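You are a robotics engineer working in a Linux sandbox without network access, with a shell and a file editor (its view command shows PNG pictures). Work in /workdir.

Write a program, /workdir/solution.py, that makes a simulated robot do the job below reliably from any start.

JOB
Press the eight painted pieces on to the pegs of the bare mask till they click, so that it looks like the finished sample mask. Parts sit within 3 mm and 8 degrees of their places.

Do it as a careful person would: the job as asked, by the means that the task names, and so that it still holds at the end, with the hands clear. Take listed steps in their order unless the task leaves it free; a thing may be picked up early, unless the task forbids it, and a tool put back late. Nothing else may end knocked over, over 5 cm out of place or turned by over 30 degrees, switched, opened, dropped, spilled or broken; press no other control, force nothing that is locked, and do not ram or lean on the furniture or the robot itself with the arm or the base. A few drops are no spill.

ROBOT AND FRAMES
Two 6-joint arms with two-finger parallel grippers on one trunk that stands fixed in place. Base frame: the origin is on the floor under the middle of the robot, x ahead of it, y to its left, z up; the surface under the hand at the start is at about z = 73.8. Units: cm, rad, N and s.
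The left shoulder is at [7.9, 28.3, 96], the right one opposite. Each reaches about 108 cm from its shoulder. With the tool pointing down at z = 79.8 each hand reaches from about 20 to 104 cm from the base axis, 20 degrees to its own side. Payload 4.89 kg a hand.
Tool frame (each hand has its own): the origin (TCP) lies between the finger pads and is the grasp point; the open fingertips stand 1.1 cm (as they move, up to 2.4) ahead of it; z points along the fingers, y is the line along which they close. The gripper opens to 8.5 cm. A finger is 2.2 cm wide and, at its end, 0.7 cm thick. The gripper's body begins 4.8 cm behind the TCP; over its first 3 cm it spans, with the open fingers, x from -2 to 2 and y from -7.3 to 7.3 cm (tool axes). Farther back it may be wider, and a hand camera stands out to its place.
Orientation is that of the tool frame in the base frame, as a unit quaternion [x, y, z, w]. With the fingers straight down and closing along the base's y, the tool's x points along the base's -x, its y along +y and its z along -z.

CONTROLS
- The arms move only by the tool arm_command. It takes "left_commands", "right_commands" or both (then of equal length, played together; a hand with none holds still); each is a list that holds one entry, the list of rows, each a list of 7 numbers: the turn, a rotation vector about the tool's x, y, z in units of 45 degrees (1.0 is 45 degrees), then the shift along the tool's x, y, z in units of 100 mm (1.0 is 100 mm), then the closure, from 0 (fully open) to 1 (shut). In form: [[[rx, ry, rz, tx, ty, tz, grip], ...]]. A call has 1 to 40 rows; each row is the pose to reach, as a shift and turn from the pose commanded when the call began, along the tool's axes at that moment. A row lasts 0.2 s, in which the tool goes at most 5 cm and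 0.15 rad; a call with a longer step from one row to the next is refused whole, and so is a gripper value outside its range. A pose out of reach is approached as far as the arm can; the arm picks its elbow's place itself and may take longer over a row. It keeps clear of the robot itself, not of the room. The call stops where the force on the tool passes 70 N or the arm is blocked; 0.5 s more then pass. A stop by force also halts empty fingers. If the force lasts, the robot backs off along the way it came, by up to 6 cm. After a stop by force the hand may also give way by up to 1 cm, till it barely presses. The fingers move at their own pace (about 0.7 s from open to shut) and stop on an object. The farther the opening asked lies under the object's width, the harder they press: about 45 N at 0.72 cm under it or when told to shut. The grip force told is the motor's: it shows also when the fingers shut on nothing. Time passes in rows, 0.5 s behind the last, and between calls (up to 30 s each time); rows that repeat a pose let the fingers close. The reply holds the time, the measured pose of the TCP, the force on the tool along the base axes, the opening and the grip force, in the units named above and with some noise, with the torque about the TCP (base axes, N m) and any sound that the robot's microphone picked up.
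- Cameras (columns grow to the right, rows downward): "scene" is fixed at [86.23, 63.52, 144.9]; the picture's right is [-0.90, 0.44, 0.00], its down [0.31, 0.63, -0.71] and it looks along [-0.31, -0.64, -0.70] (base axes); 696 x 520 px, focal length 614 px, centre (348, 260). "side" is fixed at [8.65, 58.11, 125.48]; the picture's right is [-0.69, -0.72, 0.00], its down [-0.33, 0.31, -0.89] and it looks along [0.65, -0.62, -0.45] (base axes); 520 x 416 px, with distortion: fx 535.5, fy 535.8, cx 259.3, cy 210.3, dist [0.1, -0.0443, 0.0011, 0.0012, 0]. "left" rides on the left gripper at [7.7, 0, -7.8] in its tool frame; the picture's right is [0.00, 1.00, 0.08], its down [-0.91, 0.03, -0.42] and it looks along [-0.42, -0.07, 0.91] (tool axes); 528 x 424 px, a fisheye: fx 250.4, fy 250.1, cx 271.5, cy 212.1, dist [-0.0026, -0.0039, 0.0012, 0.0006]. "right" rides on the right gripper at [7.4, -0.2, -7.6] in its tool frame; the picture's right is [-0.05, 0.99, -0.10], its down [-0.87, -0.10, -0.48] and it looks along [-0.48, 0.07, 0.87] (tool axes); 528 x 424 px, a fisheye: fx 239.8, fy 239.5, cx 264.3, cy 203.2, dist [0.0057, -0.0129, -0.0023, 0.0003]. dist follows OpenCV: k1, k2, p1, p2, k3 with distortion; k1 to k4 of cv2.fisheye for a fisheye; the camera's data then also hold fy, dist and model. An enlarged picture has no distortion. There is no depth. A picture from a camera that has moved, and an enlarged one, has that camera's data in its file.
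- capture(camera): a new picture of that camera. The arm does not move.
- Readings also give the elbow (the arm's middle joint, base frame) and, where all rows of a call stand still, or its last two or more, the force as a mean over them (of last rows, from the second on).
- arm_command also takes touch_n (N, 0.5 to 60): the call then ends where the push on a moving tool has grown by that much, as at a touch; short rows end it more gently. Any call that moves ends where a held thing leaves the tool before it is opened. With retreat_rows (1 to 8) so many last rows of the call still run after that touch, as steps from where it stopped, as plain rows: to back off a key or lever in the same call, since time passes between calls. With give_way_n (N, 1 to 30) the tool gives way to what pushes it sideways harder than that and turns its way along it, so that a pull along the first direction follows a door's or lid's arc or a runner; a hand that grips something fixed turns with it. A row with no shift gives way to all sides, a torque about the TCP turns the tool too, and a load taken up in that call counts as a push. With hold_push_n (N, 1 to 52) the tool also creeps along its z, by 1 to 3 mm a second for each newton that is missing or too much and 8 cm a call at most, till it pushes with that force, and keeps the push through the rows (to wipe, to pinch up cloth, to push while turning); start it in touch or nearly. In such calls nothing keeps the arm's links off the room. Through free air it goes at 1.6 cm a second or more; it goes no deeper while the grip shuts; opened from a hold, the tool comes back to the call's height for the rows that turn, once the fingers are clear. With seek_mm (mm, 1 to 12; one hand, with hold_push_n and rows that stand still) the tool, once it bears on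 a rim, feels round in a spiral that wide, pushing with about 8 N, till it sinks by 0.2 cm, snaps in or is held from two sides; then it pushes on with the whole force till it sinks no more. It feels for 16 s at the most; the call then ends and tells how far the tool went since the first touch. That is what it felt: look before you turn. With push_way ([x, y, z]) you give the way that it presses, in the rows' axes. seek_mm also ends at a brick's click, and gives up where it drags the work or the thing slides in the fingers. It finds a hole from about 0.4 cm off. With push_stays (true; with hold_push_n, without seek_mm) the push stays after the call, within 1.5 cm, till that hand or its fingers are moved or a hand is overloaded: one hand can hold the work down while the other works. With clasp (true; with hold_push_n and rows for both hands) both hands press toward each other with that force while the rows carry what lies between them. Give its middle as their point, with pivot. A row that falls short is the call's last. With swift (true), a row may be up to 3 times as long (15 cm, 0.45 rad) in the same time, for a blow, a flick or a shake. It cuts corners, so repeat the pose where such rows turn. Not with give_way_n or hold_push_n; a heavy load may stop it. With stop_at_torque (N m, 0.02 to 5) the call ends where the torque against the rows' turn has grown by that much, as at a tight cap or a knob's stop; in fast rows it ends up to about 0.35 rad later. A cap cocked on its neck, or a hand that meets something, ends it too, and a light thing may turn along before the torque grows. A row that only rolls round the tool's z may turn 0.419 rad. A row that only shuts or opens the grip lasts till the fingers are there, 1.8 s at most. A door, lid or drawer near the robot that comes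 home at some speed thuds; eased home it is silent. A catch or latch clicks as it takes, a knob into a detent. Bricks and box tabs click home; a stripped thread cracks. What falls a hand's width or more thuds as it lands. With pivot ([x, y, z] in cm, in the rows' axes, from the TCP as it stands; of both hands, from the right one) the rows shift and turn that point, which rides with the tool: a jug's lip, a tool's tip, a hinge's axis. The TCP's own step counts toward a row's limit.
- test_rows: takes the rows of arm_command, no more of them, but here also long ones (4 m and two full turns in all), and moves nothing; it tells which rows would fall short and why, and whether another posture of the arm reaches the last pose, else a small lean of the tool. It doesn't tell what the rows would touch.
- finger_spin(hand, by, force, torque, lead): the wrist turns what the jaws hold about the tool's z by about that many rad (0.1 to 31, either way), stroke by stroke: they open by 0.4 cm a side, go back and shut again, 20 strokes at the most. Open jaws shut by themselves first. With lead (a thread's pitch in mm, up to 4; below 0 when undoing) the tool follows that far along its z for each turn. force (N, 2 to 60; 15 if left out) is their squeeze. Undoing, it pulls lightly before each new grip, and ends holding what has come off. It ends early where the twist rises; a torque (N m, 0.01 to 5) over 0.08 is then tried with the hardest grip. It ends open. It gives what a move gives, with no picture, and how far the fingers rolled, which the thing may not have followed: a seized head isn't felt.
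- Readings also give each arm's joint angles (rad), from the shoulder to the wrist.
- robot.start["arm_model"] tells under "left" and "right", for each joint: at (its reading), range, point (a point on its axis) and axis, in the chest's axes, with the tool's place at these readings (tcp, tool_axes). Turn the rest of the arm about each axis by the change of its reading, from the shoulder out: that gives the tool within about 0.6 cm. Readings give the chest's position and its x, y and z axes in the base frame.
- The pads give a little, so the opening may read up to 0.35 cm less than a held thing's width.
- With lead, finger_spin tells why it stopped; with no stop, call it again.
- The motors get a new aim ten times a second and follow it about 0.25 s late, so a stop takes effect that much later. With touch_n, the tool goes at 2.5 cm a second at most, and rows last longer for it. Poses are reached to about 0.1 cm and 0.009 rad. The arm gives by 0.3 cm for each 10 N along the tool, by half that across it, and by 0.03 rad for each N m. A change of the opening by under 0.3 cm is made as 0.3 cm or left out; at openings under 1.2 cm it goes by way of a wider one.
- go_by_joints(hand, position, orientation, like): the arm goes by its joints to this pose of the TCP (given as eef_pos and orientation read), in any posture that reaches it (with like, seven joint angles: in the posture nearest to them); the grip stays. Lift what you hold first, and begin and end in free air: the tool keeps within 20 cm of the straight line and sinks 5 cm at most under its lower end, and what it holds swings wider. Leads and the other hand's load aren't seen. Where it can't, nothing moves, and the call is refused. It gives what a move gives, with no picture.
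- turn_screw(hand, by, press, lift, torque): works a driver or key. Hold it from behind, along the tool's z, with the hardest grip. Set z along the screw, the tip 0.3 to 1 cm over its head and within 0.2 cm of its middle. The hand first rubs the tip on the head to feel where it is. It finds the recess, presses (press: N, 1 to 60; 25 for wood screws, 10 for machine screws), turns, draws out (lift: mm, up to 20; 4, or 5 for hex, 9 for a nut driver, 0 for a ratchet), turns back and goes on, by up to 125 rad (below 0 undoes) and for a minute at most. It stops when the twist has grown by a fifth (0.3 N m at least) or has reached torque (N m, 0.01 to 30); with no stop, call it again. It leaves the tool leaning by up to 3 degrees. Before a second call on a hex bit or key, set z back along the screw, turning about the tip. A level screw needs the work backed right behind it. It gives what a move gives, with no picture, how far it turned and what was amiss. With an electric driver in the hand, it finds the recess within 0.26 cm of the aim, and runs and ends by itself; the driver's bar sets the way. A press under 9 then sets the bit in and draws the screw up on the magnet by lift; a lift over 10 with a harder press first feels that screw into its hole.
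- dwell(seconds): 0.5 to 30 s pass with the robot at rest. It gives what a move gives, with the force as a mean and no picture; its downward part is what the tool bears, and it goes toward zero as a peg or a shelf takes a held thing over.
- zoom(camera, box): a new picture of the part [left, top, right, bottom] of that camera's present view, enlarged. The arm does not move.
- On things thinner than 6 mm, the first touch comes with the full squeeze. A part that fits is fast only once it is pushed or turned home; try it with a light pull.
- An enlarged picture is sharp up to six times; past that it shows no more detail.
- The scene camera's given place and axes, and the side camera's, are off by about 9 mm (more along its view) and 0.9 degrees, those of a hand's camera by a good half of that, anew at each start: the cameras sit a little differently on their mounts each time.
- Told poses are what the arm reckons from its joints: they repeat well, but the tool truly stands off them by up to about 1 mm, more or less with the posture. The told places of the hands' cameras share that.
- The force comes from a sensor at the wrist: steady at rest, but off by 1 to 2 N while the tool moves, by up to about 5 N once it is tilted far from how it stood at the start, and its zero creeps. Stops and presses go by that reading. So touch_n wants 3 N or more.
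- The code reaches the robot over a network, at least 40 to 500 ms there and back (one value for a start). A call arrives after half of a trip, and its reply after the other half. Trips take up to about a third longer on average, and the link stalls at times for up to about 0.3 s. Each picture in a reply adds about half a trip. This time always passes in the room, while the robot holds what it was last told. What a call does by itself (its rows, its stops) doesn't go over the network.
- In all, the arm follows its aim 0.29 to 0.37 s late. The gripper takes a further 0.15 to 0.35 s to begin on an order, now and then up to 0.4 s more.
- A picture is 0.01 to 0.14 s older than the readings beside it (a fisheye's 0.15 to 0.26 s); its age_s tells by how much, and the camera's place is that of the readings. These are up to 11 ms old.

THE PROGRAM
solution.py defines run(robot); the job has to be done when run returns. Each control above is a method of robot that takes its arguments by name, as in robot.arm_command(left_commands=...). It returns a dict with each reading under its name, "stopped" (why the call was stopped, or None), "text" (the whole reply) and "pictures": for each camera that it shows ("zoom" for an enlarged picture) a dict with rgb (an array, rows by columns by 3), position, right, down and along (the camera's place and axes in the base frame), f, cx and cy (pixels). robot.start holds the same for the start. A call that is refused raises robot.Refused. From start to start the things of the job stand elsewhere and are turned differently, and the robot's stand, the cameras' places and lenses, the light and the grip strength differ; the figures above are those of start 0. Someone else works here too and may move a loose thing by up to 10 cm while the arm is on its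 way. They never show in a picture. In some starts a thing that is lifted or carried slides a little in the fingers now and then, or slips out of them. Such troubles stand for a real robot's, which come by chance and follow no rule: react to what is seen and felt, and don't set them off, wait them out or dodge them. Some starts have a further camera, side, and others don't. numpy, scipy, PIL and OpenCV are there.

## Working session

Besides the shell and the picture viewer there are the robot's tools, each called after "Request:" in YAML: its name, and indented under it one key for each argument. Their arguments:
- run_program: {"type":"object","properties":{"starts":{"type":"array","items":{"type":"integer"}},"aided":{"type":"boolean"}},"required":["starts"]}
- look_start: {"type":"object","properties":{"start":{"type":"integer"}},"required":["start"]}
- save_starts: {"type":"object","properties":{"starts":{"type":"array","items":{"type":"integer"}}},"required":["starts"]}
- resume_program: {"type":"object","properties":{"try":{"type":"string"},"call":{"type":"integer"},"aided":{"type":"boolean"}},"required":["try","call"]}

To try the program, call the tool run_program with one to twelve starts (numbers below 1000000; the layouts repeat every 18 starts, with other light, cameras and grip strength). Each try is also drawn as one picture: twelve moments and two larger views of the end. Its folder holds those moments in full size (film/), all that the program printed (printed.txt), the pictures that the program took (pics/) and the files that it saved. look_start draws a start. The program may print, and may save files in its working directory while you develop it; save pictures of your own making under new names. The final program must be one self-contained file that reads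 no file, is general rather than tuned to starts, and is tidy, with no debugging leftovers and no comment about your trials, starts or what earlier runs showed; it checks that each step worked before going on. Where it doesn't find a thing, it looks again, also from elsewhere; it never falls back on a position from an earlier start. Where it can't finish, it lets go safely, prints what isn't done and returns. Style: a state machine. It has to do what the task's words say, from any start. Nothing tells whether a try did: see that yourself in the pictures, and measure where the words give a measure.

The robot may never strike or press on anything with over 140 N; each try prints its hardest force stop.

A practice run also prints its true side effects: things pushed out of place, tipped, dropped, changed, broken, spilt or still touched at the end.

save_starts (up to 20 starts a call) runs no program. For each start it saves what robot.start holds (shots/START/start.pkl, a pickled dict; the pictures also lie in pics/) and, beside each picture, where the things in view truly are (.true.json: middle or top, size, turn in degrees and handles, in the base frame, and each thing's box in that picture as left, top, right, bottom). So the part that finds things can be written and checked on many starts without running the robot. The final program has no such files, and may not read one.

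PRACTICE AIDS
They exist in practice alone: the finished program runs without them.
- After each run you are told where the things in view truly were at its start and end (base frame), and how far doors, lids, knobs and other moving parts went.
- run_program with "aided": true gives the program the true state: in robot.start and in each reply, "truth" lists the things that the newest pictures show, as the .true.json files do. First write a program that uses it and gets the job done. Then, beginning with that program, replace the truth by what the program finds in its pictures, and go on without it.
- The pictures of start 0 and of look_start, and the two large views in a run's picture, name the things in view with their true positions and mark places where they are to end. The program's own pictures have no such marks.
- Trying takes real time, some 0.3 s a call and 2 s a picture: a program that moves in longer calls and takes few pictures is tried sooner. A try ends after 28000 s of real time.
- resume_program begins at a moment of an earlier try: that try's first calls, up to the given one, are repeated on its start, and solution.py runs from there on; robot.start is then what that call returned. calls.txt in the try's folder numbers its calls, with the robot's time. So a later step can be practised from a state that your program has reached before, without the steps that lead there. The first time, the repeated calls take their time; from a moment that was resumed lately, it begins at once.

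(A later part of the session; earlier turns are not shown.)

```bash
cd /workdir && cat src/30_vision.py src/40_arm.py
```

```text
# ------------------------------------------------------------------ vision

def fingertip(gap):
    """How far the fingertips stand ahead of the TCP at this opening."""
    return np.interp(gap, (0, 1.7, 3.0, 4.25, 5.9, 7.2, 8.5),
                     (2.42, 2.42, 2.35, 2.22, 1.92, 1.58, 1.1))


def finger_boxes(gap):
    """Boxes (low corner, high corner) round the fingers and their links, in the tool frame."""
    tip, pad = fingertip(gap), gap / 2
    side = [((-1.1, pad, tip - 0.8), (1.1, pad + 0.8, tip)),
            ((-1.1, pad, tip - 3.8), (1.1, pad + 1.3, tip - 0.8)),
            ((-1.9, pad, tip - 5.5), (1.9, pad + 3.6, tip - 3.6)),
            ((-2.0, 0.7, -9.5), (2.0, 7.3, tip - 5.5))]
    return side + [((a[0], -b[1], a[2]), (b[0], -a[1], b[2])) for a, b in side]


PALM_BOX = ((-2.0, -4.0, -12.0), (2.0, 4.0, -4.6))


def sample(image, pixels):
    """Bilinear lookup for a two-dimensional array of (column, row) pairs."""
    return cv2.remap(image, pixels.astype(np.float32), None, cv2.INTER_LINEAR,
                     borderMode=cv2.BORDER_REPLICATE)


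class View:
    """A picture from a hand camera, with the state of that hand when it was taken."""

    def __init__(self, picture, arm):
        self.arm, self.tool, self.gap = arm, arm.pose, arm.gap
        self.rgb = np.asarray(picture["rgb"])
        self.size = np.array(self.rgb.shape[1::-1])
        self.focal = np.array([picture["f"], picture.get("fy", picture["f"])])
        self.centre = np.array([picture["cx"], picture["cy"]]) - 0.5
        self.fisheye = picture["dist"] if picture.get("model") == "fisheye" else None
        axes = np.array([picture["right"], picture["down"], picture["along"]]).T
        self.told = rigid(picture["position"], Rotation.from_matrix(axes).as_rotvec())

    @property
    def pose(self):
        return self.told @ self.arm.camera_fix

    @property
    def origin(self):
        return self.pose[:3, 3]

    def project(self, points):
        local = apply(inverse(self.pose), points)
        if self.fisheye is None:
            return self.centre + self.focal * local[..., :2] / np.maximum(local[..., 2:], 1e-3)
        angle = np.arctan2(norm(local[..., :2]), local[..., 2])
        bent = angle * np.polyval(np.r_[self.fisheye[::-1], 1], np.minimum(angle, 1.4) ** 2)
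        return self.centre + self.focal * unit(local[..., :2]) * bent[..., None]

    def shows(self, points, margin=0.08):
        """Which points are in the picture and not hidden by the hand."""
        pixels = self.project(points)
        seen = ((pixels > 3) & (pixels < self.size - 4)).all(-1)
        if self.fisheye is not None:
            seen &= norm(pixels - self.centre) < 0.47 * self.size[0]
        camera = apply(inverse(self.tool), self.origin)
        pace = 1 / (apply(inverse(self.tool), points[seen]) - camera + 1e-9).T
        hidden = np.zeros(pace.shape[1], bool)
        for low, high in finger_boxes(self.gap) + [PALM_BOX]:
            a = (np.array(low) - margin - camera)[:, None] * pace
            b = (np.array(high) + margin - camera)[:, None] * pace
            enter, leave = np.minimum(a, b).max(0), np.maximum(a, b).min(0)
            hidden |= (enter < leave) & (enter < 1) & (leave > 0)
        seen[seen] = ~hidden
        return seen

    def behind(self, points, corners):
        """Which points are covered by a solid with these corners."""
        hull = cv2.convexHull(self.project(corners).astype(np.float32))
        return np.array([cv2.pointPolygonTest(hull, tuple(pixel), True) > -2
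                         for pixel in self.project(points).tolist()], bool)

    def resolution(self, point):
        """Pixels per cm near a point."""
        return self.focal[0] / norm(point - self.origin)

    def smoothed(self, sigma):
        return cv2.GaussianBlur(self.rgb.astype(np.float32), (0, 0), max(sigma, 0.4))

    def channels(self, sigma):
        red, green, blue = cv2.split(self.smoothed(sigma))
        total = red + green + blue + 15
        return total, (2 * red - green - blue) / total


def contrast(image, seen, centres, groups):
    """For each centre, the share of the colour variance that the probe groups explain."""
    weighted = np.dstack([image * seen[..., None], (image ** 2).sum(-1) * seen, seen])
    table = weighted.reshape(-1, 5).astype(np.float32)
    stride = np.array([image.shape[1], 1])
    scores = []
    for offsets in zip(*groups):
        sums = np.array([table.take((probes @ stride)[:, None] + centres @ stride, 0,
                                    mode="clip").sum(0) for probes in offsets], float)
        total = sums.sum(0)
        common = (total[:, :3] ** 2).sum(1) / (total[:, 4] + 1e-6)
        between = ((sums[..., :3] ** 2).sum(-1) / (sums[..., 4] + 1e-6)).sum(0) - common
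        count = sum(len(probes) for probes in offsets)
        scores.append(between / (total[:, 3] - common + 0.003 * count)
                      * np.minimum(1, total[:, 4] / (0.6 * count)))
    return np.array(scores)


def match(view, shape, scale, guess, reach, yaws, step, painted):
    """Search the plane of `guess` for a shape, by its outline or also by its paint.

    Gives (score, pose) of the best place for each of the yaws.
    """
    camera = apply(inverse(guess), view.origin) / scale
    wall = camera[:2] * shape.thickness / (abs(camera[2]) + shape.thickness)
    wall *= min(1, 3 / (norm(wall) + 1e-9))
    axis = span(reach + shape.radius + norm(wall) + 0.6 + 2 * step, step)
    points = apply(guess, at_height(grid(axis, axis)) * scale)
    smooth = view.smoothed(0.6 * step * view.resolution(guess[:3, 3]))
    image = np.log(sample(smooth, view.project(points)) + 12)
    image -= (0.3 if painted else 0.6) * image.mean(-1, keepdims=True)
    rim = shape.rim + wall * (shape.rim_normals @ wall > 0)[:, None]
    around = np.vstack([rim + shape.rim_normals * (0.1 + k * step) for k in (1, 2)])
    parts = (shape.plain, shape.paint, shape.bores, around[::2]) if painted else (
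        shape.body[::2], around)
    turns = [flat(0, 0, yaw=yaw)[:2, :2].T / step for yaw in yaws]
    groups = [[np.rint(part @ turn).astype(int) for turn in turns] for part in parts]
    shifts = grid(*[span(reach, step)] * 2).reshape(-1, 2)
    scores = contrast(image - image.mean((0, 1)), view.shows(points),
                      np.rint(shifts / step).astype(int) + len(axis) // 2, groups)
    return [(row.max(), guess @ flat(*shifts[row.argmax()] * scale, yaw=yaw))
            for row, yaw in zip(scores, yaws)]


def peaks(matches, count):
    """The best matches that beat their neighbours in yaw."""
    scores = np.array([score for score, _ in matches])
    tops = np.flatnonzero((scores >= np.roll(scores, 1)) & (scores >= np.roll(scores, -1)))
    return [matches[k] for k in tops[np.argsort(-scores[tops])][:count]]


def find_edges(view, images, edges, pose, scale, reach):
    """Look along each edge's normal. Gives the pixels found, the normals there in
    cm per pixel, and whether a clear edge was there."""
    points = apply(pose, edges.points * scale)
    pixels = view.project(points)
    normals = edges.normals @ pose[:3, :3].T
    along = view.project(points + 0.01 * np.cross(pose[:3, 2], normals)) - pixels
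    across = unit(along[:, ::-1] * (1, -1))
    gain = ((view.project(points + 0.01 * normals) - pixels) * across).sum(1) / 0.01
    stride = across * gain[:, None] * reach / 8
    line = pixels[:, None] + stride[:, None] * np.arange(-10, 11)[:, None]
    bright = sample(images[BRIGHTNESS], line)
    profile = np.where(edges.channels[:, None] == WARMTH, sample(images[WARMTH], line),
                       bright / bright.mean(1, keepdims=True))
    slope = ndimage.gaussian_filter1d(profile, 1.0, axis=1, order=1, mode="nearest")
    best = (slope[:, 2:-2] * (1 - 0.3 * np.linspace(-1, 1, 17) ** 2)).argmax(1) + 2
    before, peak, after = (slope[np.arange(len(best)), best + k] for k in (-1, 0, 1))
    offset = best - 10 + np.clip((after - before) / (4 * peak - 2 * (before + after) + 1e-9), -1, 1)
    rise = peak * np.hypot(2.5, 3.5 / (norm(stride) + 1e-3))
    clear = (rise > 0.14) & (peak >= before) & (peak >= after)
    return pixels + stride * offset[:, None], across / (gain[:, None] + 1e-9), clear


# How far a fit may stray from its guess: shift x, y, z and turn about x, y, z.
LYING = (2, 2, 0.1, 0.002, 0.002, 0.5)
HELD = (2, 2, 0.3, 0.03, 0.1, 0.5)
LOOSE = (9, 9, 9, 0.5, 0.5, 0.5)
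UNSCALED = (9, 9, 9, 0.03, 0.03, 0.5)


@dataclass
class Fit:
    pose: np.ndarray
    quality: float  # share of the visible edges that were found where they belong
    edges: Edges = None  # those edges, with their pixels and normals in the picture
    pixels: np.ndarray = None
    normals: np.ndarray = None


def fit(view, edges, scale, guess, slack, reaches=(0.18, 0.12, 0.08)):
    """Adjust a pose till the edges lie on those of the picture."""
    pose, change = guess, np.zeros(6)
    stiffness = np.diag(1 / np.square(slack))
    resolution = view.resolution(guess[:3, 3])
    for reach in reaches:
        reach = max(reach, 2 / resolution)
        shown = edges[view.shows(apply(pose, edges.points * scale))]
        if len(shown.points) < 25:
            return Fit(guess, 0.0)
        images = view.channels(max(0.7, 0.015 * resolution))
        pixels, normals, clear = find_edges(view, images, shown, pose, scale, reach)

        def misses(x):
            points = apply(guess @ rigid(x[:3], x[3:]), shown.points * scale)
            return ((view.project(points) - pixels) * normals).sum(1)

        miss = misses(change)
        slopes = np.stack([(misses(change + 1e-4 * axis) - miss) / 1e-4 for axis in np.eye(6)], 1)
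        for softness in (1, 0.5, 0.3, 0.2, 0.2):
            weight = clear / (1 + (miss / (softness * reach)) ** 2) ** 2 / 0.03 ** 2
            change = change - np.linalg.solve((slopes.T * weight) @ slopes + stiffness,
                                              (slopes.T * weight) @ miss + stiffness @ change)
            miss = misses(change)
        pose = guess @ rigid(change[:3], change[3:])
    good = clear & (np.abs(miss) < 0.02 + 0.8 / resolution)
    return Fit(pose, good.sum() / max(len(good), 70), shown[good], pixels[good], normals[good])


def refine_piece(view, shape, scale, guess, slack, reach=0.4, swing=0.2):
    """Fit a piece whose pose is known to within `reach` and `swing`."""
    yaws = span(swing, 0.13 / shape.radius) if shape.period else np.zeros(1)
    pose = peaks(match(view, shape, scale, guess, reach, yaws, 0.06, True), 1)[0][1]
    return fit(view, shape.marks, scale, pose, slack[:5] + (slack[5] if shape.period else 1e-4,))


def find_piece(view, shape, scale, guess, reach, slack=LYING):
    """Fit a piece that lies within `reach` of the guess, turned any way."""
    rough = peaks(match(view, shape, scale, guess, reach, shape.yaws(0.175), 0.2, False), 3)
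    fits = [refine_piece(view, shape, scale, pose, slack)
            for score, pose in rough if score > max(0.2, 0.7 * rough[0][0])]
    return max(fits, key=lambda found: found.quality, default=Fit(guess, 0.0))


def mask_edges(view, pose, scale, pegs):
    camera = apply(inverse(pose), view.origin) / scale
    return rim_edges(camera) + MASK.marks + peg_edges(pegs, camera)


def find_mask(view, scale, guess, pegs, reach, slack):
    """Fit a mask that lies within `reach` of the guess, turned any way."""
    rough = peaks(match(view, MASK, scale, guess, reach, MASK.yaws(0.1), 0.5, False), 1)[0][1]
    fits = []
    for pose in (rough, rough @ flat(0, 0, yaw=np.pi)):
        rim = rim_edges(apply(inverse(pose), view.origin) / scale)
        pose = fit(view, rim, scale, pose, slack, (2.0, 1.0, 0.5)).pose
        fits.append(fit(view, mask_edges(view, pose, scale, pegs), scale, pose, slack,
                        (0.4, 0.25, 0.12, 0.1)))
    return max(fits, key=lambda found: found.quality)


def calibrate(sightings):
    """From (view, fit) pairs of the resting mask, correct the places of the hand cameras.

    Gives the mask's pose, the kit's scale, the corrections by arm and the largest misfit.
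    """
    arms = list(dict.fromkeys(view.arm for view, _ in sightings))
    first = sightings[0][1].pose
    probes = at_height(circle(6) * (8, 10))

    def misses(x):
        out = [x[5:] / np.tile([0.5, 0.5, 1.0, 0.015, 0.015, 0.015], len(arms)) * 0.03]
        truth = apply(flat(*x[:4]), probes * x[4])
        for view, found in sightings:
            fix = x[5 + 6 * arms.index(view.arm):][:6]
            seen = apply(inverse(view.pose) @ found.pose, probes) * x[4]
            out.append((apply(view.told @ rigid(fix[:3], fix[3:]), seen) - truth).ravel())
        return np.concatenate(out)

    solved = least_squares(misses, np.r_[first[:3, 3], yaw_of(first), 1, np.zeros(6 * len(arms))])
    x = solved.x
    fixes = {arm: rigid(*x[5 + 6 * k:][:6].reshape(2, 3)) for k, arm in enumerate(arms)}
    return flat(*x[:4]), x[4], fixes, np.abs(solved.fun[6 * len(arms):]).max()


# -------------------------------------------------------------------- arms

FULL_GAP = 8.5
POINT_DOWN = rigid(turn=(0, np.pi, 0))


class Arm:
    """One arm: its readings, its reach, its moves and its camera."""

    def __init__(self, robot, name):
        self.robot, self.name, self.reply = robot, name, robot.start
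        self.side = 1 if name == "left" else -1
        self.opening, self.heard = FULL_GAP, []
        self.camera_fix = np.eye(4)
        self.picture = robot.start["pictures"].get(name) or robot.capture(
            camera=name)["pictures"][name]
        self.mount = inverse(self.pose) @ View(self.picture, self).told
        model = robot.start["arm_model"][name]
        point, axis = np.array(model["point"]), np.array(model["axis"])
        self.base = point[0] + robot.start["chest position"]
        self.upper_arm = norm(np.cross(point[3] - point[1], axis[1]))
        self.forearm = norm(np.cross(point[4] - point[3], axis[1]))
        self.sideways = abs((point[5] - point[0]) @ axis[1])
        self.wrist = abs((point[6] - point[5]) @ axis[5])
        self.hand = abs((model["tcp"] - point[5]) @ axis[6])
        self.roll_limit = model["range"][6][1]

    def reading(self, what):
        return np.array(self.reply[f"{self.name}_{what}"], float)

    @property
    def pose(self):
        return rigid(self.reading("eef_pos"),
                     Rotation.from_quat(self.reading("orientation")).as_rotvec())

    @property
    def gap(self):
        return float(self.reading("finger_gap"))

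    @property
    def force(self):
        return self.reading("contact_force")

    @property
    def camera(self):
        """The camera's place in the tool frame."""
        return (self.mount @ self.camera_fix)[:3, 3]

    def _wrist(self, places, pointing):
        """The wrist's centre, the axis of the elbow and that of the wrist's middle joint."""
        centre = places - self.hand * pointing
        out = centre - self.base
        heading = np.arctan2(out[..., 1], out[..., 0]) + self.side * np.arcsin(
            np.minimum(1, self.sideways / norm(out[..., :2])))
        hinge = at_height(polar(1.0, heading + np.pi / 2))
        return centre, hinge, unit(np.cross(pointing, hinge))

    def joints(self, poses):
        """For tool poses: points along the wrist and forearm, the unused reach and the roll."""
        pointing, across = poses[..., :3, 2], poses[..., :3, 0]
        third, hinge, link = self._wrist(poses[..., :3, 3], pointing)
        second = third - self.wrist * link
        first = second + self.side * self.sideways * hinge
        spare = self.upper_arm + self.forearm - norm(first - self.base)
        roll = np.arctan2((np.cross(across, link) * pointing).sum(-1), -(link * across).sum(-1))
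        bend = np.sqrt(np.maximum(spare * (self.forearm - spare / 4), 0))
        elbow = (first + self.base) / 2 + bend[..., None] * UP
        links = [third, second, first, 0.75 * first + 0.25 * elbow, (first + elbow) / 2]
        return np.stack(links, -2), spare, roll

    def reaches(self, poses, spare_length=0.7, spare_roll=0.1):
        _, spare, roll = self.joints(poses)
        return (spare > spare_length) & (spare < 58) & (np.abs(roll) < self.roll_limit - spare_roll)

    def within_reach(self, pose):
        """The pose, drawn towards the shoulder as far as is needed."""
        inward = at_height(unit((self.base - pose[:3, 3])[:2]))
        for _ in range(3):
            pose = rigid(inward * max(0.0, 0.7 - self.joints(pose)[1])) @ pose
        return pose

    def between(self, start, goal, step=4.0, swing=0.12):
        """Poses on the straight way to the goal, rolling the way that the wrist allows."""
        ends = np.array([start, goal])
        rolls = self.joints(ends)[2]
        angle = max(norm(turn_of(inverse(start) @ goal)), abs(rolls[1] - rolls[0]))
        count = int(max(norm(goal[:3, 3] - start[:3, 3]) / step, angle / swing)) + 1
        while True:
            share = np.linspace(0, 1, count + 1)
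            mix = np.c_[1 - share, share]
            places, pointing, roll = mix @ ends[:, :3, 3], unit(mix @ ends[:, :3, 2]), mix @ rolls
            link = self._wrist(places, pointing)[2]
            across = np.cross(link, pointing) * np.sin(roll)[:, None] - link * np.cos(roll)[:, None]
            poses = np.tile(np.eye(4), (count + 1, 1, 1))
            poses[:, :3] = np.stack([across, np.cross(pointing, across), pointing, places], -1)
            steps = Rotation.from_matrix((inverse(poses[:-1]) @ poses[1:])[:, :3, :3])
            if steps.magnitude().max() < 1.15 * swing or count > 400:
                return poses[1:]
            count += 1 + count // 8

    def follow(self, poses, settle=0, **options):
        """Go through the poses. Gives why the move was stopped, or None."""
        poses, closure = list(poses) + [poses[-1]] * settle, 1 - self.opening / FULL_GAP
        start = self.pose
        while poses:
            rows = []
            for pose in poses[:40]:
                move = inverse(start) @ pose
                if rows and norm(turn_of(move)) > 2.8:
                    break
                rows.append(np.r_[turn_of(move) / (np.pi / 4), move[:3, 3] / 10, closure].tolist())
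            self.reply = self.robot.arm_command(**{f"{self.name}_commands": [rows]}, **options)
            self.heard += re.findall(r"[a-z]+", str(self.reply.get("heard", "")))
            if self.reply["stopped"]:
                return self.reply["stopped"]
            start, poses = poses[len(rows) - 1], poses[len(rows):]
        return None

    def move(self, goal, step=4.0, settle=0, **options):
        return self.follow(self.between(self.pose, goal, step), settle, **options)

    def set_gap(self, gap):
        self.opening = float(np.clip(gap, 0, FULL_GAP))
        self.follow([self.pose])

    def rest(self, seconds=0.5):
        self.reply = self.robot.dwell(seconds=seconds)

    def capture(self):
        return View(self.robot.capture(camera=self.name)["pictures"][self.name], self)

    def zoom(self, points):
        """An enlarged picture that just holds the points."""
        lens = View(self.picture, self)
        lens.told = self.pose @ self.mount
        local = apply(inverse(lens.pose), points)
        slopes = np.clip(local[:, :2] / np.maximum(local[:, 2:], 1), -1.1, 1.1)
        corners = at_height(grid(*np.array([slopes.min(0), slopes.max(0)]).T), 1.0)
        pixels = lens.project(apply(lens.pose, corners))
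        low = np.array([pixels[0, :, 0].max(), pixels[:, 0, 1].max()])
        high = np.array([pixels[1, :, 0].min(), pixels[:, 1, 1].min()])
        half = np.clip((high - low) / 2 + 2, lens.size[0] / 12, lens.size / 2)
        middle = np.clip((low + high) / 2, half, lens.size - half)
        box = np.rint(np.r_[middle - half, middle + half]).astype(int).tolist()
        return View(self.robot.zoom(camera=self.name, box=box)["pictures"]["zoom"], self)

    def zoom_on(self, pose, radius):
        return self.zoom(apply(pose, at_height(circle(12, radius))))

    def looking_at(self, point, distance, roll=0.0, lean=(0.0, 0.0), aside=0.0):
        """A tool pose whose camera sees the point from that far. The tool leans (sideways,
        outward) against the way from the shoulder; `aside` puts the point off the middle."""
        out = point - self.base
        pose = (flat(0, 0, yaw=np.arctan2(out[1], out[0])) @ rigid(turn=(lean[0], -lean[1], 0))
                @ flat(0, 0, yaw=roll) @ POINT_DOWN)
        sight = distance * unit(np.array([-0.1, aside, 1.0]))
        return rigid(point) @ pose @ rigid(-self.camera - sight)
```

```bash
cd /workdir && cat src/50_table.py src/60_world.py
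```

```text
# --------------------------------------------------------------- the table

CELL = 0.25
CORNER = np.array([30.0, -70.0])
GROUND = CORNER + CELL * grid(np.arange(380), np.arange(600))
MIDDLE = np.array([70.0, 5.0])  # of the part of the table that the arms can work on
TINTS = np.array([(1, -1, 0), (-0.5, -0.5, 1), (1 / 3, 1 / 3, 1 / 3)]).T  # red, blue, light
TABLE_SPREAD = np.array([0.05, 0.08, 0.35])  # how far grain and shadows change these


def cells(points):
    return np.clip(np.rint((points[..., :2] - CORNER) / CELL).astype(np.int32),
                   0, np.array(GROUND.shape[:2], np.int32) - 1)


def distance_to(region):
    """Each cell's distance from a region of cells (below zero: inside)."""
    outside, inside = (cv2.distanceTransform(part.astype(np.uint8), cv2.DIST_L2, 5)
                       for part in (~region, region))
    return np.clip(outside - inside + region - 0.5, -400, 400) * CELL


def opened(region, radius):
    """The region without its parts that are narrower than a disc of this radius."""
    return distance_to(distance_to(region) < -radius) < radius


def patches(region):
    labels, count = ndimage.label(region)
    return [GROUND[labels == k] for k in range(1, count + 1)]


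def footprint(shape, pose, scale):
    corners = cells(apply(pose, at_height(shape.outline) * scale))[:, ::-1].copy()
    return cv2.fillPoly(np.zeros(GROUND.shape[:2], np.uint8), [corners], 1) > 0


def cover(points, radius):
    """Centres of discs that together cover the points."""
    centres = []
    while len(points):
        first = points[norm(points - points.mean(0)).argmax()]
        centres.append(points[norm(points - first) < 1.6 * radius].mean(0))
        points = points[(norm(points - centres[-1]) > radius) & (norm(points - first) > radius / 2)]
    return centres


def tints(view, table):
    """The cells that a view shows, and how their colour differs from the table's."""
    points, out = at_height(GROUND, table), (GROUND - view.origin[:2]) / 60
    seen = view.shows(points, 0.4) & (norm(out) < 1)
    colour = np.log(sample(view.smoothed(0.8), view.project(points)) + 8) @ TINTS
    tint = colour - np.median(colour[seen & (norm(GROUND - MIDDLE) < 35)], axis=0)
    trend = np.dstack([at_height(out, 1.0), norm(out) ** 2])
    for _ in range(2):
        bare = seen & (norm(tint / TABLE_SPREAD) < 1)
        tint = colour - trend @ np.linalg.lstsq(trend[bare][::9], colour[bare][::9], rcond=None)[0]
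    return seen, tint


class Chart:
    """What stands on the table and how high it may be, carved out from overview pictures."""

    def __init__(self, views, table):
        seen, tint = map(np.array, zip(*[tints(view, table) for view in views]))
        teal = seen & (tint[..., 0] < -0.25) & (tint[..., 1] > 0.2)
        self.teal = teal.sum(0) > 0.5 * seen.sum(0)
        bare = [opened(part, 0.5) for part in seen & (norm(tint / TABLE_SPREAD) < 1.6)]
        self._sights = np.stack([bare, seen], -1).astype(np.float32)
        self._cameras = [view.origin - table * UP for view in views]
        free, shown = self._votes(1.0)
        behind_edge = np.maximum.accumulate(opened(free > 0.5 * shown, 2.0), axis=0)
        self.things = behind_edge & (free < 0.4 * shown)
        self.heights = np.zeros(GROUND.shape[:2])
        standing = behind_edge & seen.any(0)
        for level in range(1, 32, 2):
            free, shown = self._votes(level)
            standing &= free < np.where(shown > 3.5, 1.5, 0.5)
            self.heights[distance_to(standing) < 0.5] = level + 2
        self.wide = opened(self.things, 4.0)
        self._flatten_boards()
        self._lean_back_easels()

    def _votes(self, level):
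        """For each cell of a raised plane: in how many views the bare table shows through it,
        and in how many it is seen."""
        total = 0
        for sight, camera in zip(self._sights, self._cameras):
            shrink = 1 - level / camera[2]
            row, column = (camera[:2] - CORNER) / CELL * (1 - shrink)
            total += cv2.warpAffine(sight, np.array([(shrink, 0, column), (0, shrink, row)]),
                                    sight.shape[1::-1])
        return total.transpose(2, 0, 1)

    def _flatten_boards(self):
        """Carving leaves a hump over boards and mats; wide things that are mostly low are flat."""
        flat_things = opened(self.teal, 3.5)
        labels, count = ndimage.label(opened(~opened(~self.things, 1.5), 5.0))
        for label in range(1, count + 1):
            if np.percentile(self.heights[labels == label], 30) < 10:
                flat_things |= labels == label
        self.heights[(distance_to(flat_things) < 1.5) & (self.heights > 3)] = 3

    def _lean_back_easels(self):
        """The cameras can't carve behind the foot of an easel, so let wide things slope."""
        rows = np.arange(len(GROUND))[:, None]
        depth = (rows - np.maximum.accumulate(rows * ~self.things, axis=0)) * CELL
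        slope = np.where(distance_to(self.wide) < 2.5, 3 + 2 * np.floor(depth), np.inf)
        self.heights = np.minimum(self.heights, slope)

    def mask_spots(self):
        """Middles of the large teal patches, those of the mask's size first."""
        area = cv2.contourArea(MASK.outline.astype(np.float32)) / CELL ** 2
        found = sorted(patches(opened(self.teal, 3.5)), key=lambda p: abs(np.log(len(p) / area)))
        return [patch.mean(0) for patch in found[:3]]

    def piece_spots(self):
        """Where pieces may lie: lone small things, then clusters, then rims of large things."""
        small = patches(opened(self.things & (distance_to(self.wide) > 0.7), 0.3))
        yield [patch.mean(0) for patch in small if 4 < len(patch) * CELL ** 2 < 36]
        yield [spot for patch in small if len(patch) * CELL ** 2 > 16 for spot in cover(patch, 4.0)]
        yield cover(GROUND[self.things & (distance_to(self.things) > -7)][::7], 4.0)

    def erase(self, region, margin):
        """Forget a thing whose true shape is known."""
        near = distance_to(region) < margin
        self.heights[near], self.things[near] = 0, False


class Room:
    """Tells how far points are, sideways, from anything that reaches up to them."""
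    LEVELS = np.r_[np.arange(0, 4.4, 0.2), np.arange(5, 35, 2)]

    def __init__(self, heights, table):
        self.table = table
        tops = np.unique(heights)
        kinds, self.layer_of = np.unique(np.searchsorted(tops, self.LEVELS, "right") - 1,
                                         return_inverse=True)
        self.layers = np.array([distance_to(heights > top) for top in tops[kinds]], np.float32)

    def clearance(self, points):
        level = np.maximum(np.searchsorted(self.LEVELS, points[..., 2] - self.table) - 1, 0)
        cell = cells(points)
        return self.layers[self.layer_of[level], cell[..., 0], cell[..., 1]]


@dataclass(eq=False)
class Piece:
    shape: Shape
    pose: np.ndarray
    slack: tuple = LYING


@dataclass(eq=False)
class Seat:
    shape: Shape
    place: np.ndarray  # in the mask's drawing
    filled: bool = False
    clicked: bool = False
    presses: int = 0


class World:
    """What is known of the table, the mask and the loose pieces."""

    def __init__(self):
        self.table, self.scale, self.calibrated = TABLE_GUESS, 1.0, False
        self.chart = self.mask = None
        self.seats = [Seat(shape, flat(x, y, yaw=yaw)) for shape, x, y, yaw in SEATS]
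        self.pieces = []

    def free_seats(self, shape=None):
        return [seat for seat in self.seats if not seat.filled and shape in (None, seat.shape)]

    def missing_shapes(self):
        return list(Counter(seat.shape for seat in self.free_seats())
                    - Counter(piece.shape for piece in self.pieces))

    def pegs(self):
        """The bare pegs, in the mask's drawing."""
        return np.array([apply(seat.place, at_height(hole))[:2] for seat in self.free_seats()
                         for hole in seat.shape.holes]).reshape(-1, 2)

    def home(self, seat):
        """The pose of a piece that is pressed home on this seat."""
        offset = (seat.place[:3, 3] + seat.shape.thickness * UP) * self.scale
        return self.mask @ flat(*offset, yaw_of(seat.place))

    def lying(self, shape, spot, yaw=0.0):
        return flat(*spot, self.table + shape.thickness * self.scale, yaw)

    def room(self, without=None):
        if self.chart is None:
            return Room(np.zeros(GROUND.shape[:2]), self.table)
        heights = self.chart.heights.copy()
        parts = [(piece.shape, piece.pose) for piece in self.pieces if piece is not without]
        if self.mask is not None:
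            parts += [(MASK, self.mask)] + [(s.shape, self.home(s)) for s in self.seats if s.filled]
            pegs = at_height(self.pegs()[:, None] + circle(8, 0.18)) * self.scale
            heights[tuple(cells(apply(self.mask, pegs)).T)] = (
                MASK.thickness + PEG_PROFILE[-1, 1]) * self.scale
        for shape, pose in parts:
            top = pose[2, 3] - self.table + np.sin(tilt_of(pose)) * shape.radius
            heights = np.maximum(heights, footprint(shape, pose, self.scale) * top)
        return Room(heights, self.table)


# ---------------------------------------------------------------- planning

TILTS = (0, 0.12, -0.12, 0.24, -0.24, 0.36, -0.36, 0.5, -0.5, 0.65, -0.65, 0.8, -0.8)
TIP_FLOOR = 0.25  # the fingertips stay this far above the back of the piece
PICK_PLAY, RELEASE_PLAY = 1.6, 0.7  # how much wider than the piece the fingers open
BODY_BOXES = [PALM_BOX, ((5.5, -2.3, -12), (10.7, 2.3, -6.8)), ((-5.3, -4, -20), (5.3, 4, -9))]
DETOUR_COST = 1.2  # of laying a piece down on the way, to take it anew


@dataclass
class Grip:
    pose: np.ndarray  # of the tool, in the piece's frame
    width: float
    firm: bool


@dataclass
class Plan:
    cost: float
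    arm: Arm
    piece: Piece
    grip: Grip
    direct: bool


def pinch(centre, yaw, tilt, gap, floor):
    """A tool pose that leans about its closing line, with its lowest corner at `floor`."""
    lift = floor + 1.1 * abs(np.sin(tilt)) + np.cos(tilt)
    return (flat(*centre, lift, yaw) @ rigid(turn=(0, tilt, 0))
            @ flat(0, 0, fingertip(gap) - 1) @ POINT_DOWN)


def grips(shape, scale, firm):
    """Firm grips of a piece, or all those that will do to fetch it nearer."""
    holds = FIRM_HOLDS[shape] if firm else [
        (*shape.body.mean(0), yaw) for yaw in shape.yaws(np.pi / 12) if yaw < 3.1]
    found = []
    for x, y, yaw in holds:
        frame = flat(x * scale, y * scale, yaw=yaw)
        rim = apply(inverse(frame), at_height(shape.rim) * scale)
        between = rim[np.abs(rim[:, 0]) < 1.2, 1]
        width = np.ptp(between)
        centre = apply(frame, (0, between.min() + width / 2, 0))[:2]
        if width + 1.0 < FULL_GAP:
            found += [Grip(pinch(centre, yaw + turn, tilt, width,
                                 TIP_FLOOR - shape.thickness * scale), width, firm)
                      for turn in np.arange(0, max(shape.period, 1), np.pi) for tilt in TILTS]
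    return found


def alike(shape):
    """The turns that leave a piece looking the same."""
    return np.array([flat(0, 0, yaw=yaw) for yaw in np.arange(0, 6.2, shape.period or np.pi / 12)])


def carried(poses, points):
    return points @ poses[:, :3, :3].transpose(0, 2, 1) + poses[:, None, :3, 3]


def box_clearance(room, poses, box, step):
    axes = [np.linspace(low, high, int((high - low) / step) + 2) for low, high in zip(*box)]
    return room.clearance(carried(poses, np.stack(np.meshgrid(*axes), -1).reshape(-1, 3))).min(1)


def crowding(arm, room, poses, gap):
    """A cost for how near the fingers, the hand and the arm come to other things."""
    boxes, cost = finger_boxes(gap), 0
    for box in boxes[0::4] + boxes[1::4]:
        clear = box_clearance(room, poses, box, 0.6)
        cost += 5 * np.clip(0.1 - clear, 0, 1) + 0.03 * np.clip(2 - clear, 0, 2)
    for box in boxes[2::4] + boxes[3::4] + BODY_BOXES:
        cost += 0.6 * np.clip(1.5 - box_clearance(room, poses, box, 3.0), 0, 4)
    links = room.clearance(arm.joints(poses)[0] - 5 * UP)
    return cost + 0.4 * np.clip(7 - links, 0, 6).sum(1)


def effort(arm, room, poses, gap):
    """A cost for working at each of the tool poses; infinite where they are out of reach."""
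    cost, able = np.full(len(poses), np.inf), arm.reaches(poses)
    poses = poses[able]
    _, spare, roll = arm.joints(poses)
    lean = np.arccos(np.clip(-poses[:, 2, 2], -1, 1))
    slant = np.arccos(poses[:, 2, :3] @ unit(arm.camera))
    cost[able] = (crowding(arm, room, poses, gap) + lean * (0.6 + lean) + 0.02 * roll ** 2
                  + 0.05 * np.maximum(4 - spare, 0) + 3 * np.maximum(slant - 0.95, 0)
                  + 0.02 * np.maximum(-arm.side * poses[:, 1, 3] - 10, 0))
    return cost


def best_pose(arm, room, options, grip_pose, gap):
    """Of several poses of a piece, the one at which this grip costs least, after that cost."""
    costs = effort(arm, room, options @ grip_pose, gap)
    return costs.min(), options[costs.argmin()]


def best_seat(world, arm, room, shape, grip):
    """The cost, the seat and the turn on it that suit a grip best."""
    choices = []
    for seat in world.free_seats(shape):
        home = world.home(seat)
        cost, pose = best_pose(arm, room, home @ alike(shape), grip.pose, grip.width + RELEASE_PLAY)
        choices.append((cost, seat, inverse(home) @ pose))
    return min(choices, key=lambda choice: choice[0])


def plan_piece(world, arms, piece):
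    """The cheapest way to take a piece, for its seat or else for a better place on the table."""
    room, shape = world.room(without=piece), piece.shape

    def taking(arm, grip, extra, direct):
        cost, pose = best_pose(arm, room, piece.pose @ alike(shape), grip.pose,
                               min(grip.width + PICK_PLAY, FULL_GAP))
        turned = Grip(inverse(piece.pose) @ pose @ grip.pose, grip.width, grip.firm)
        return Plan(cost + extra, arm, piece, turned, direct)

    firm = [(arm, grip) for arm in arms for grip in grips(shape, world.scale, True)]
    seating = [best_seat(world, arm, room, shape, grip)[0] for arm, grip in firm]
    plans = [taking(arm, grip, cost, True) for (arm, grip), cost in zip(firm, seating)]
    detour = min(seating) + DETOUR_COST
    if min(plan.cost for plan in plans) > detour:
        plans += [taking(arm, grip, detour, False) for arm, grip in firm]
        plans += [taking(arm, grip, detour + 0.5, False)
                  for arm in arms for grip in grips(shape, world.scale, False)]
    return min(plans, key=lambda plan: plan.cost)


def plan_press(world, arms, at_hand, seat):
    """An arm and a tool pose, as upright as can be, with the shut fingertips on a seated piece."""
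    room, home, choices = world.room(), world.home(seat), []
    for tilt in TILTS:
        edge = flat(-0.9 * np.sign(tilt), 0, fingertip(0)) @ POINT_DOWN
        poses = home @ alike(EYE) @ rigid(turn=(0, tilt, 0)) @ edge
        for arm in arms:
            rolling = np.abs(arm.joints(poses)[2] - arm.joints(arm.pose)[2])
            costs = (effort(arm, room, raised(poses, 0.4), 0) + 5 * abs(tilt) + 0.1 * rolling
                     + 0.5 * (arm is not at_hand))
            choices.append((costs.min(), arm, poses[costs.argmin()]))
    return min(choices, key=lambda choice: choice[0])[1:]


def free_place(world, arm, shape, grip):
    """A pose for the held piece on the bare table, with room around it and within easy reach."""
    room, now = world.room(), arm.pose @ inverse(grip.pose)
    spots = MIDDLE + grid(span(18, 2), span(40, 2)).reshape(-1, 2)
    clear = room.clearance(at_height(spots, world.table))
    cost = (0.03 * norm(spots - now[:2, 3]) + 0.5 * np.maximum(shape.radius + 4 - clear, 0)
            + 0.2 * np.maximum(norm(spots - arm.base[:2]) - 84, 0))
    nearest = np.argsort(cost)[:25]
    poses = np.array([world.lying(shape, spot, yaw_of(now) + turn)
                      for spot in spots[nearest] for turn in span(3, 1)])
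    cost = np.repeat(cost[nearest], 7) + effort(arm, room, poses @ grip.pose, grip.width + PICK_PLAY)
    return poses[cost.argmin()]


def route(arm, room, goal, ceiling, load=None):
    """A way up, across and down to the goal, as low as the things on the table allow.
    `load` holds the corners of a carried piece, in the tool frame."""
    start, ways = arm.pose, []
    lowest = max(start[2, 3], goal[2, 3])
    for height in np.r_[lowest, np.arange(lowest + 3, ceiling, 3)]:
        over = [arm.within_reach(raised(pose, height - pose[2, 3])) for pose in (start, goal)]
        across = arm.between(*over, step=2.0)
        cost = crowding(arm, room, raised(across, -0.7), max(arm.gap, arm.opening)).max()
        if load is not None:
            cost += np.clip(1 - room.clearance(carried(across, load) - 0.7 * UP).min(), 0, 2)
        ways.append((cost + 0.01 * height, [start, *over, goal]))
        if cost < 0.03:
            break
    corners, poses = min(ways, key=lambda way: way[0])[1], []
    for here, there in zip(corners, corners[1:]):
        if not np.allclose(here, there, atol=1e-3):
            poses += poses[-1:] + list(arm.between(here, there))
    return poses or [goal]
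```

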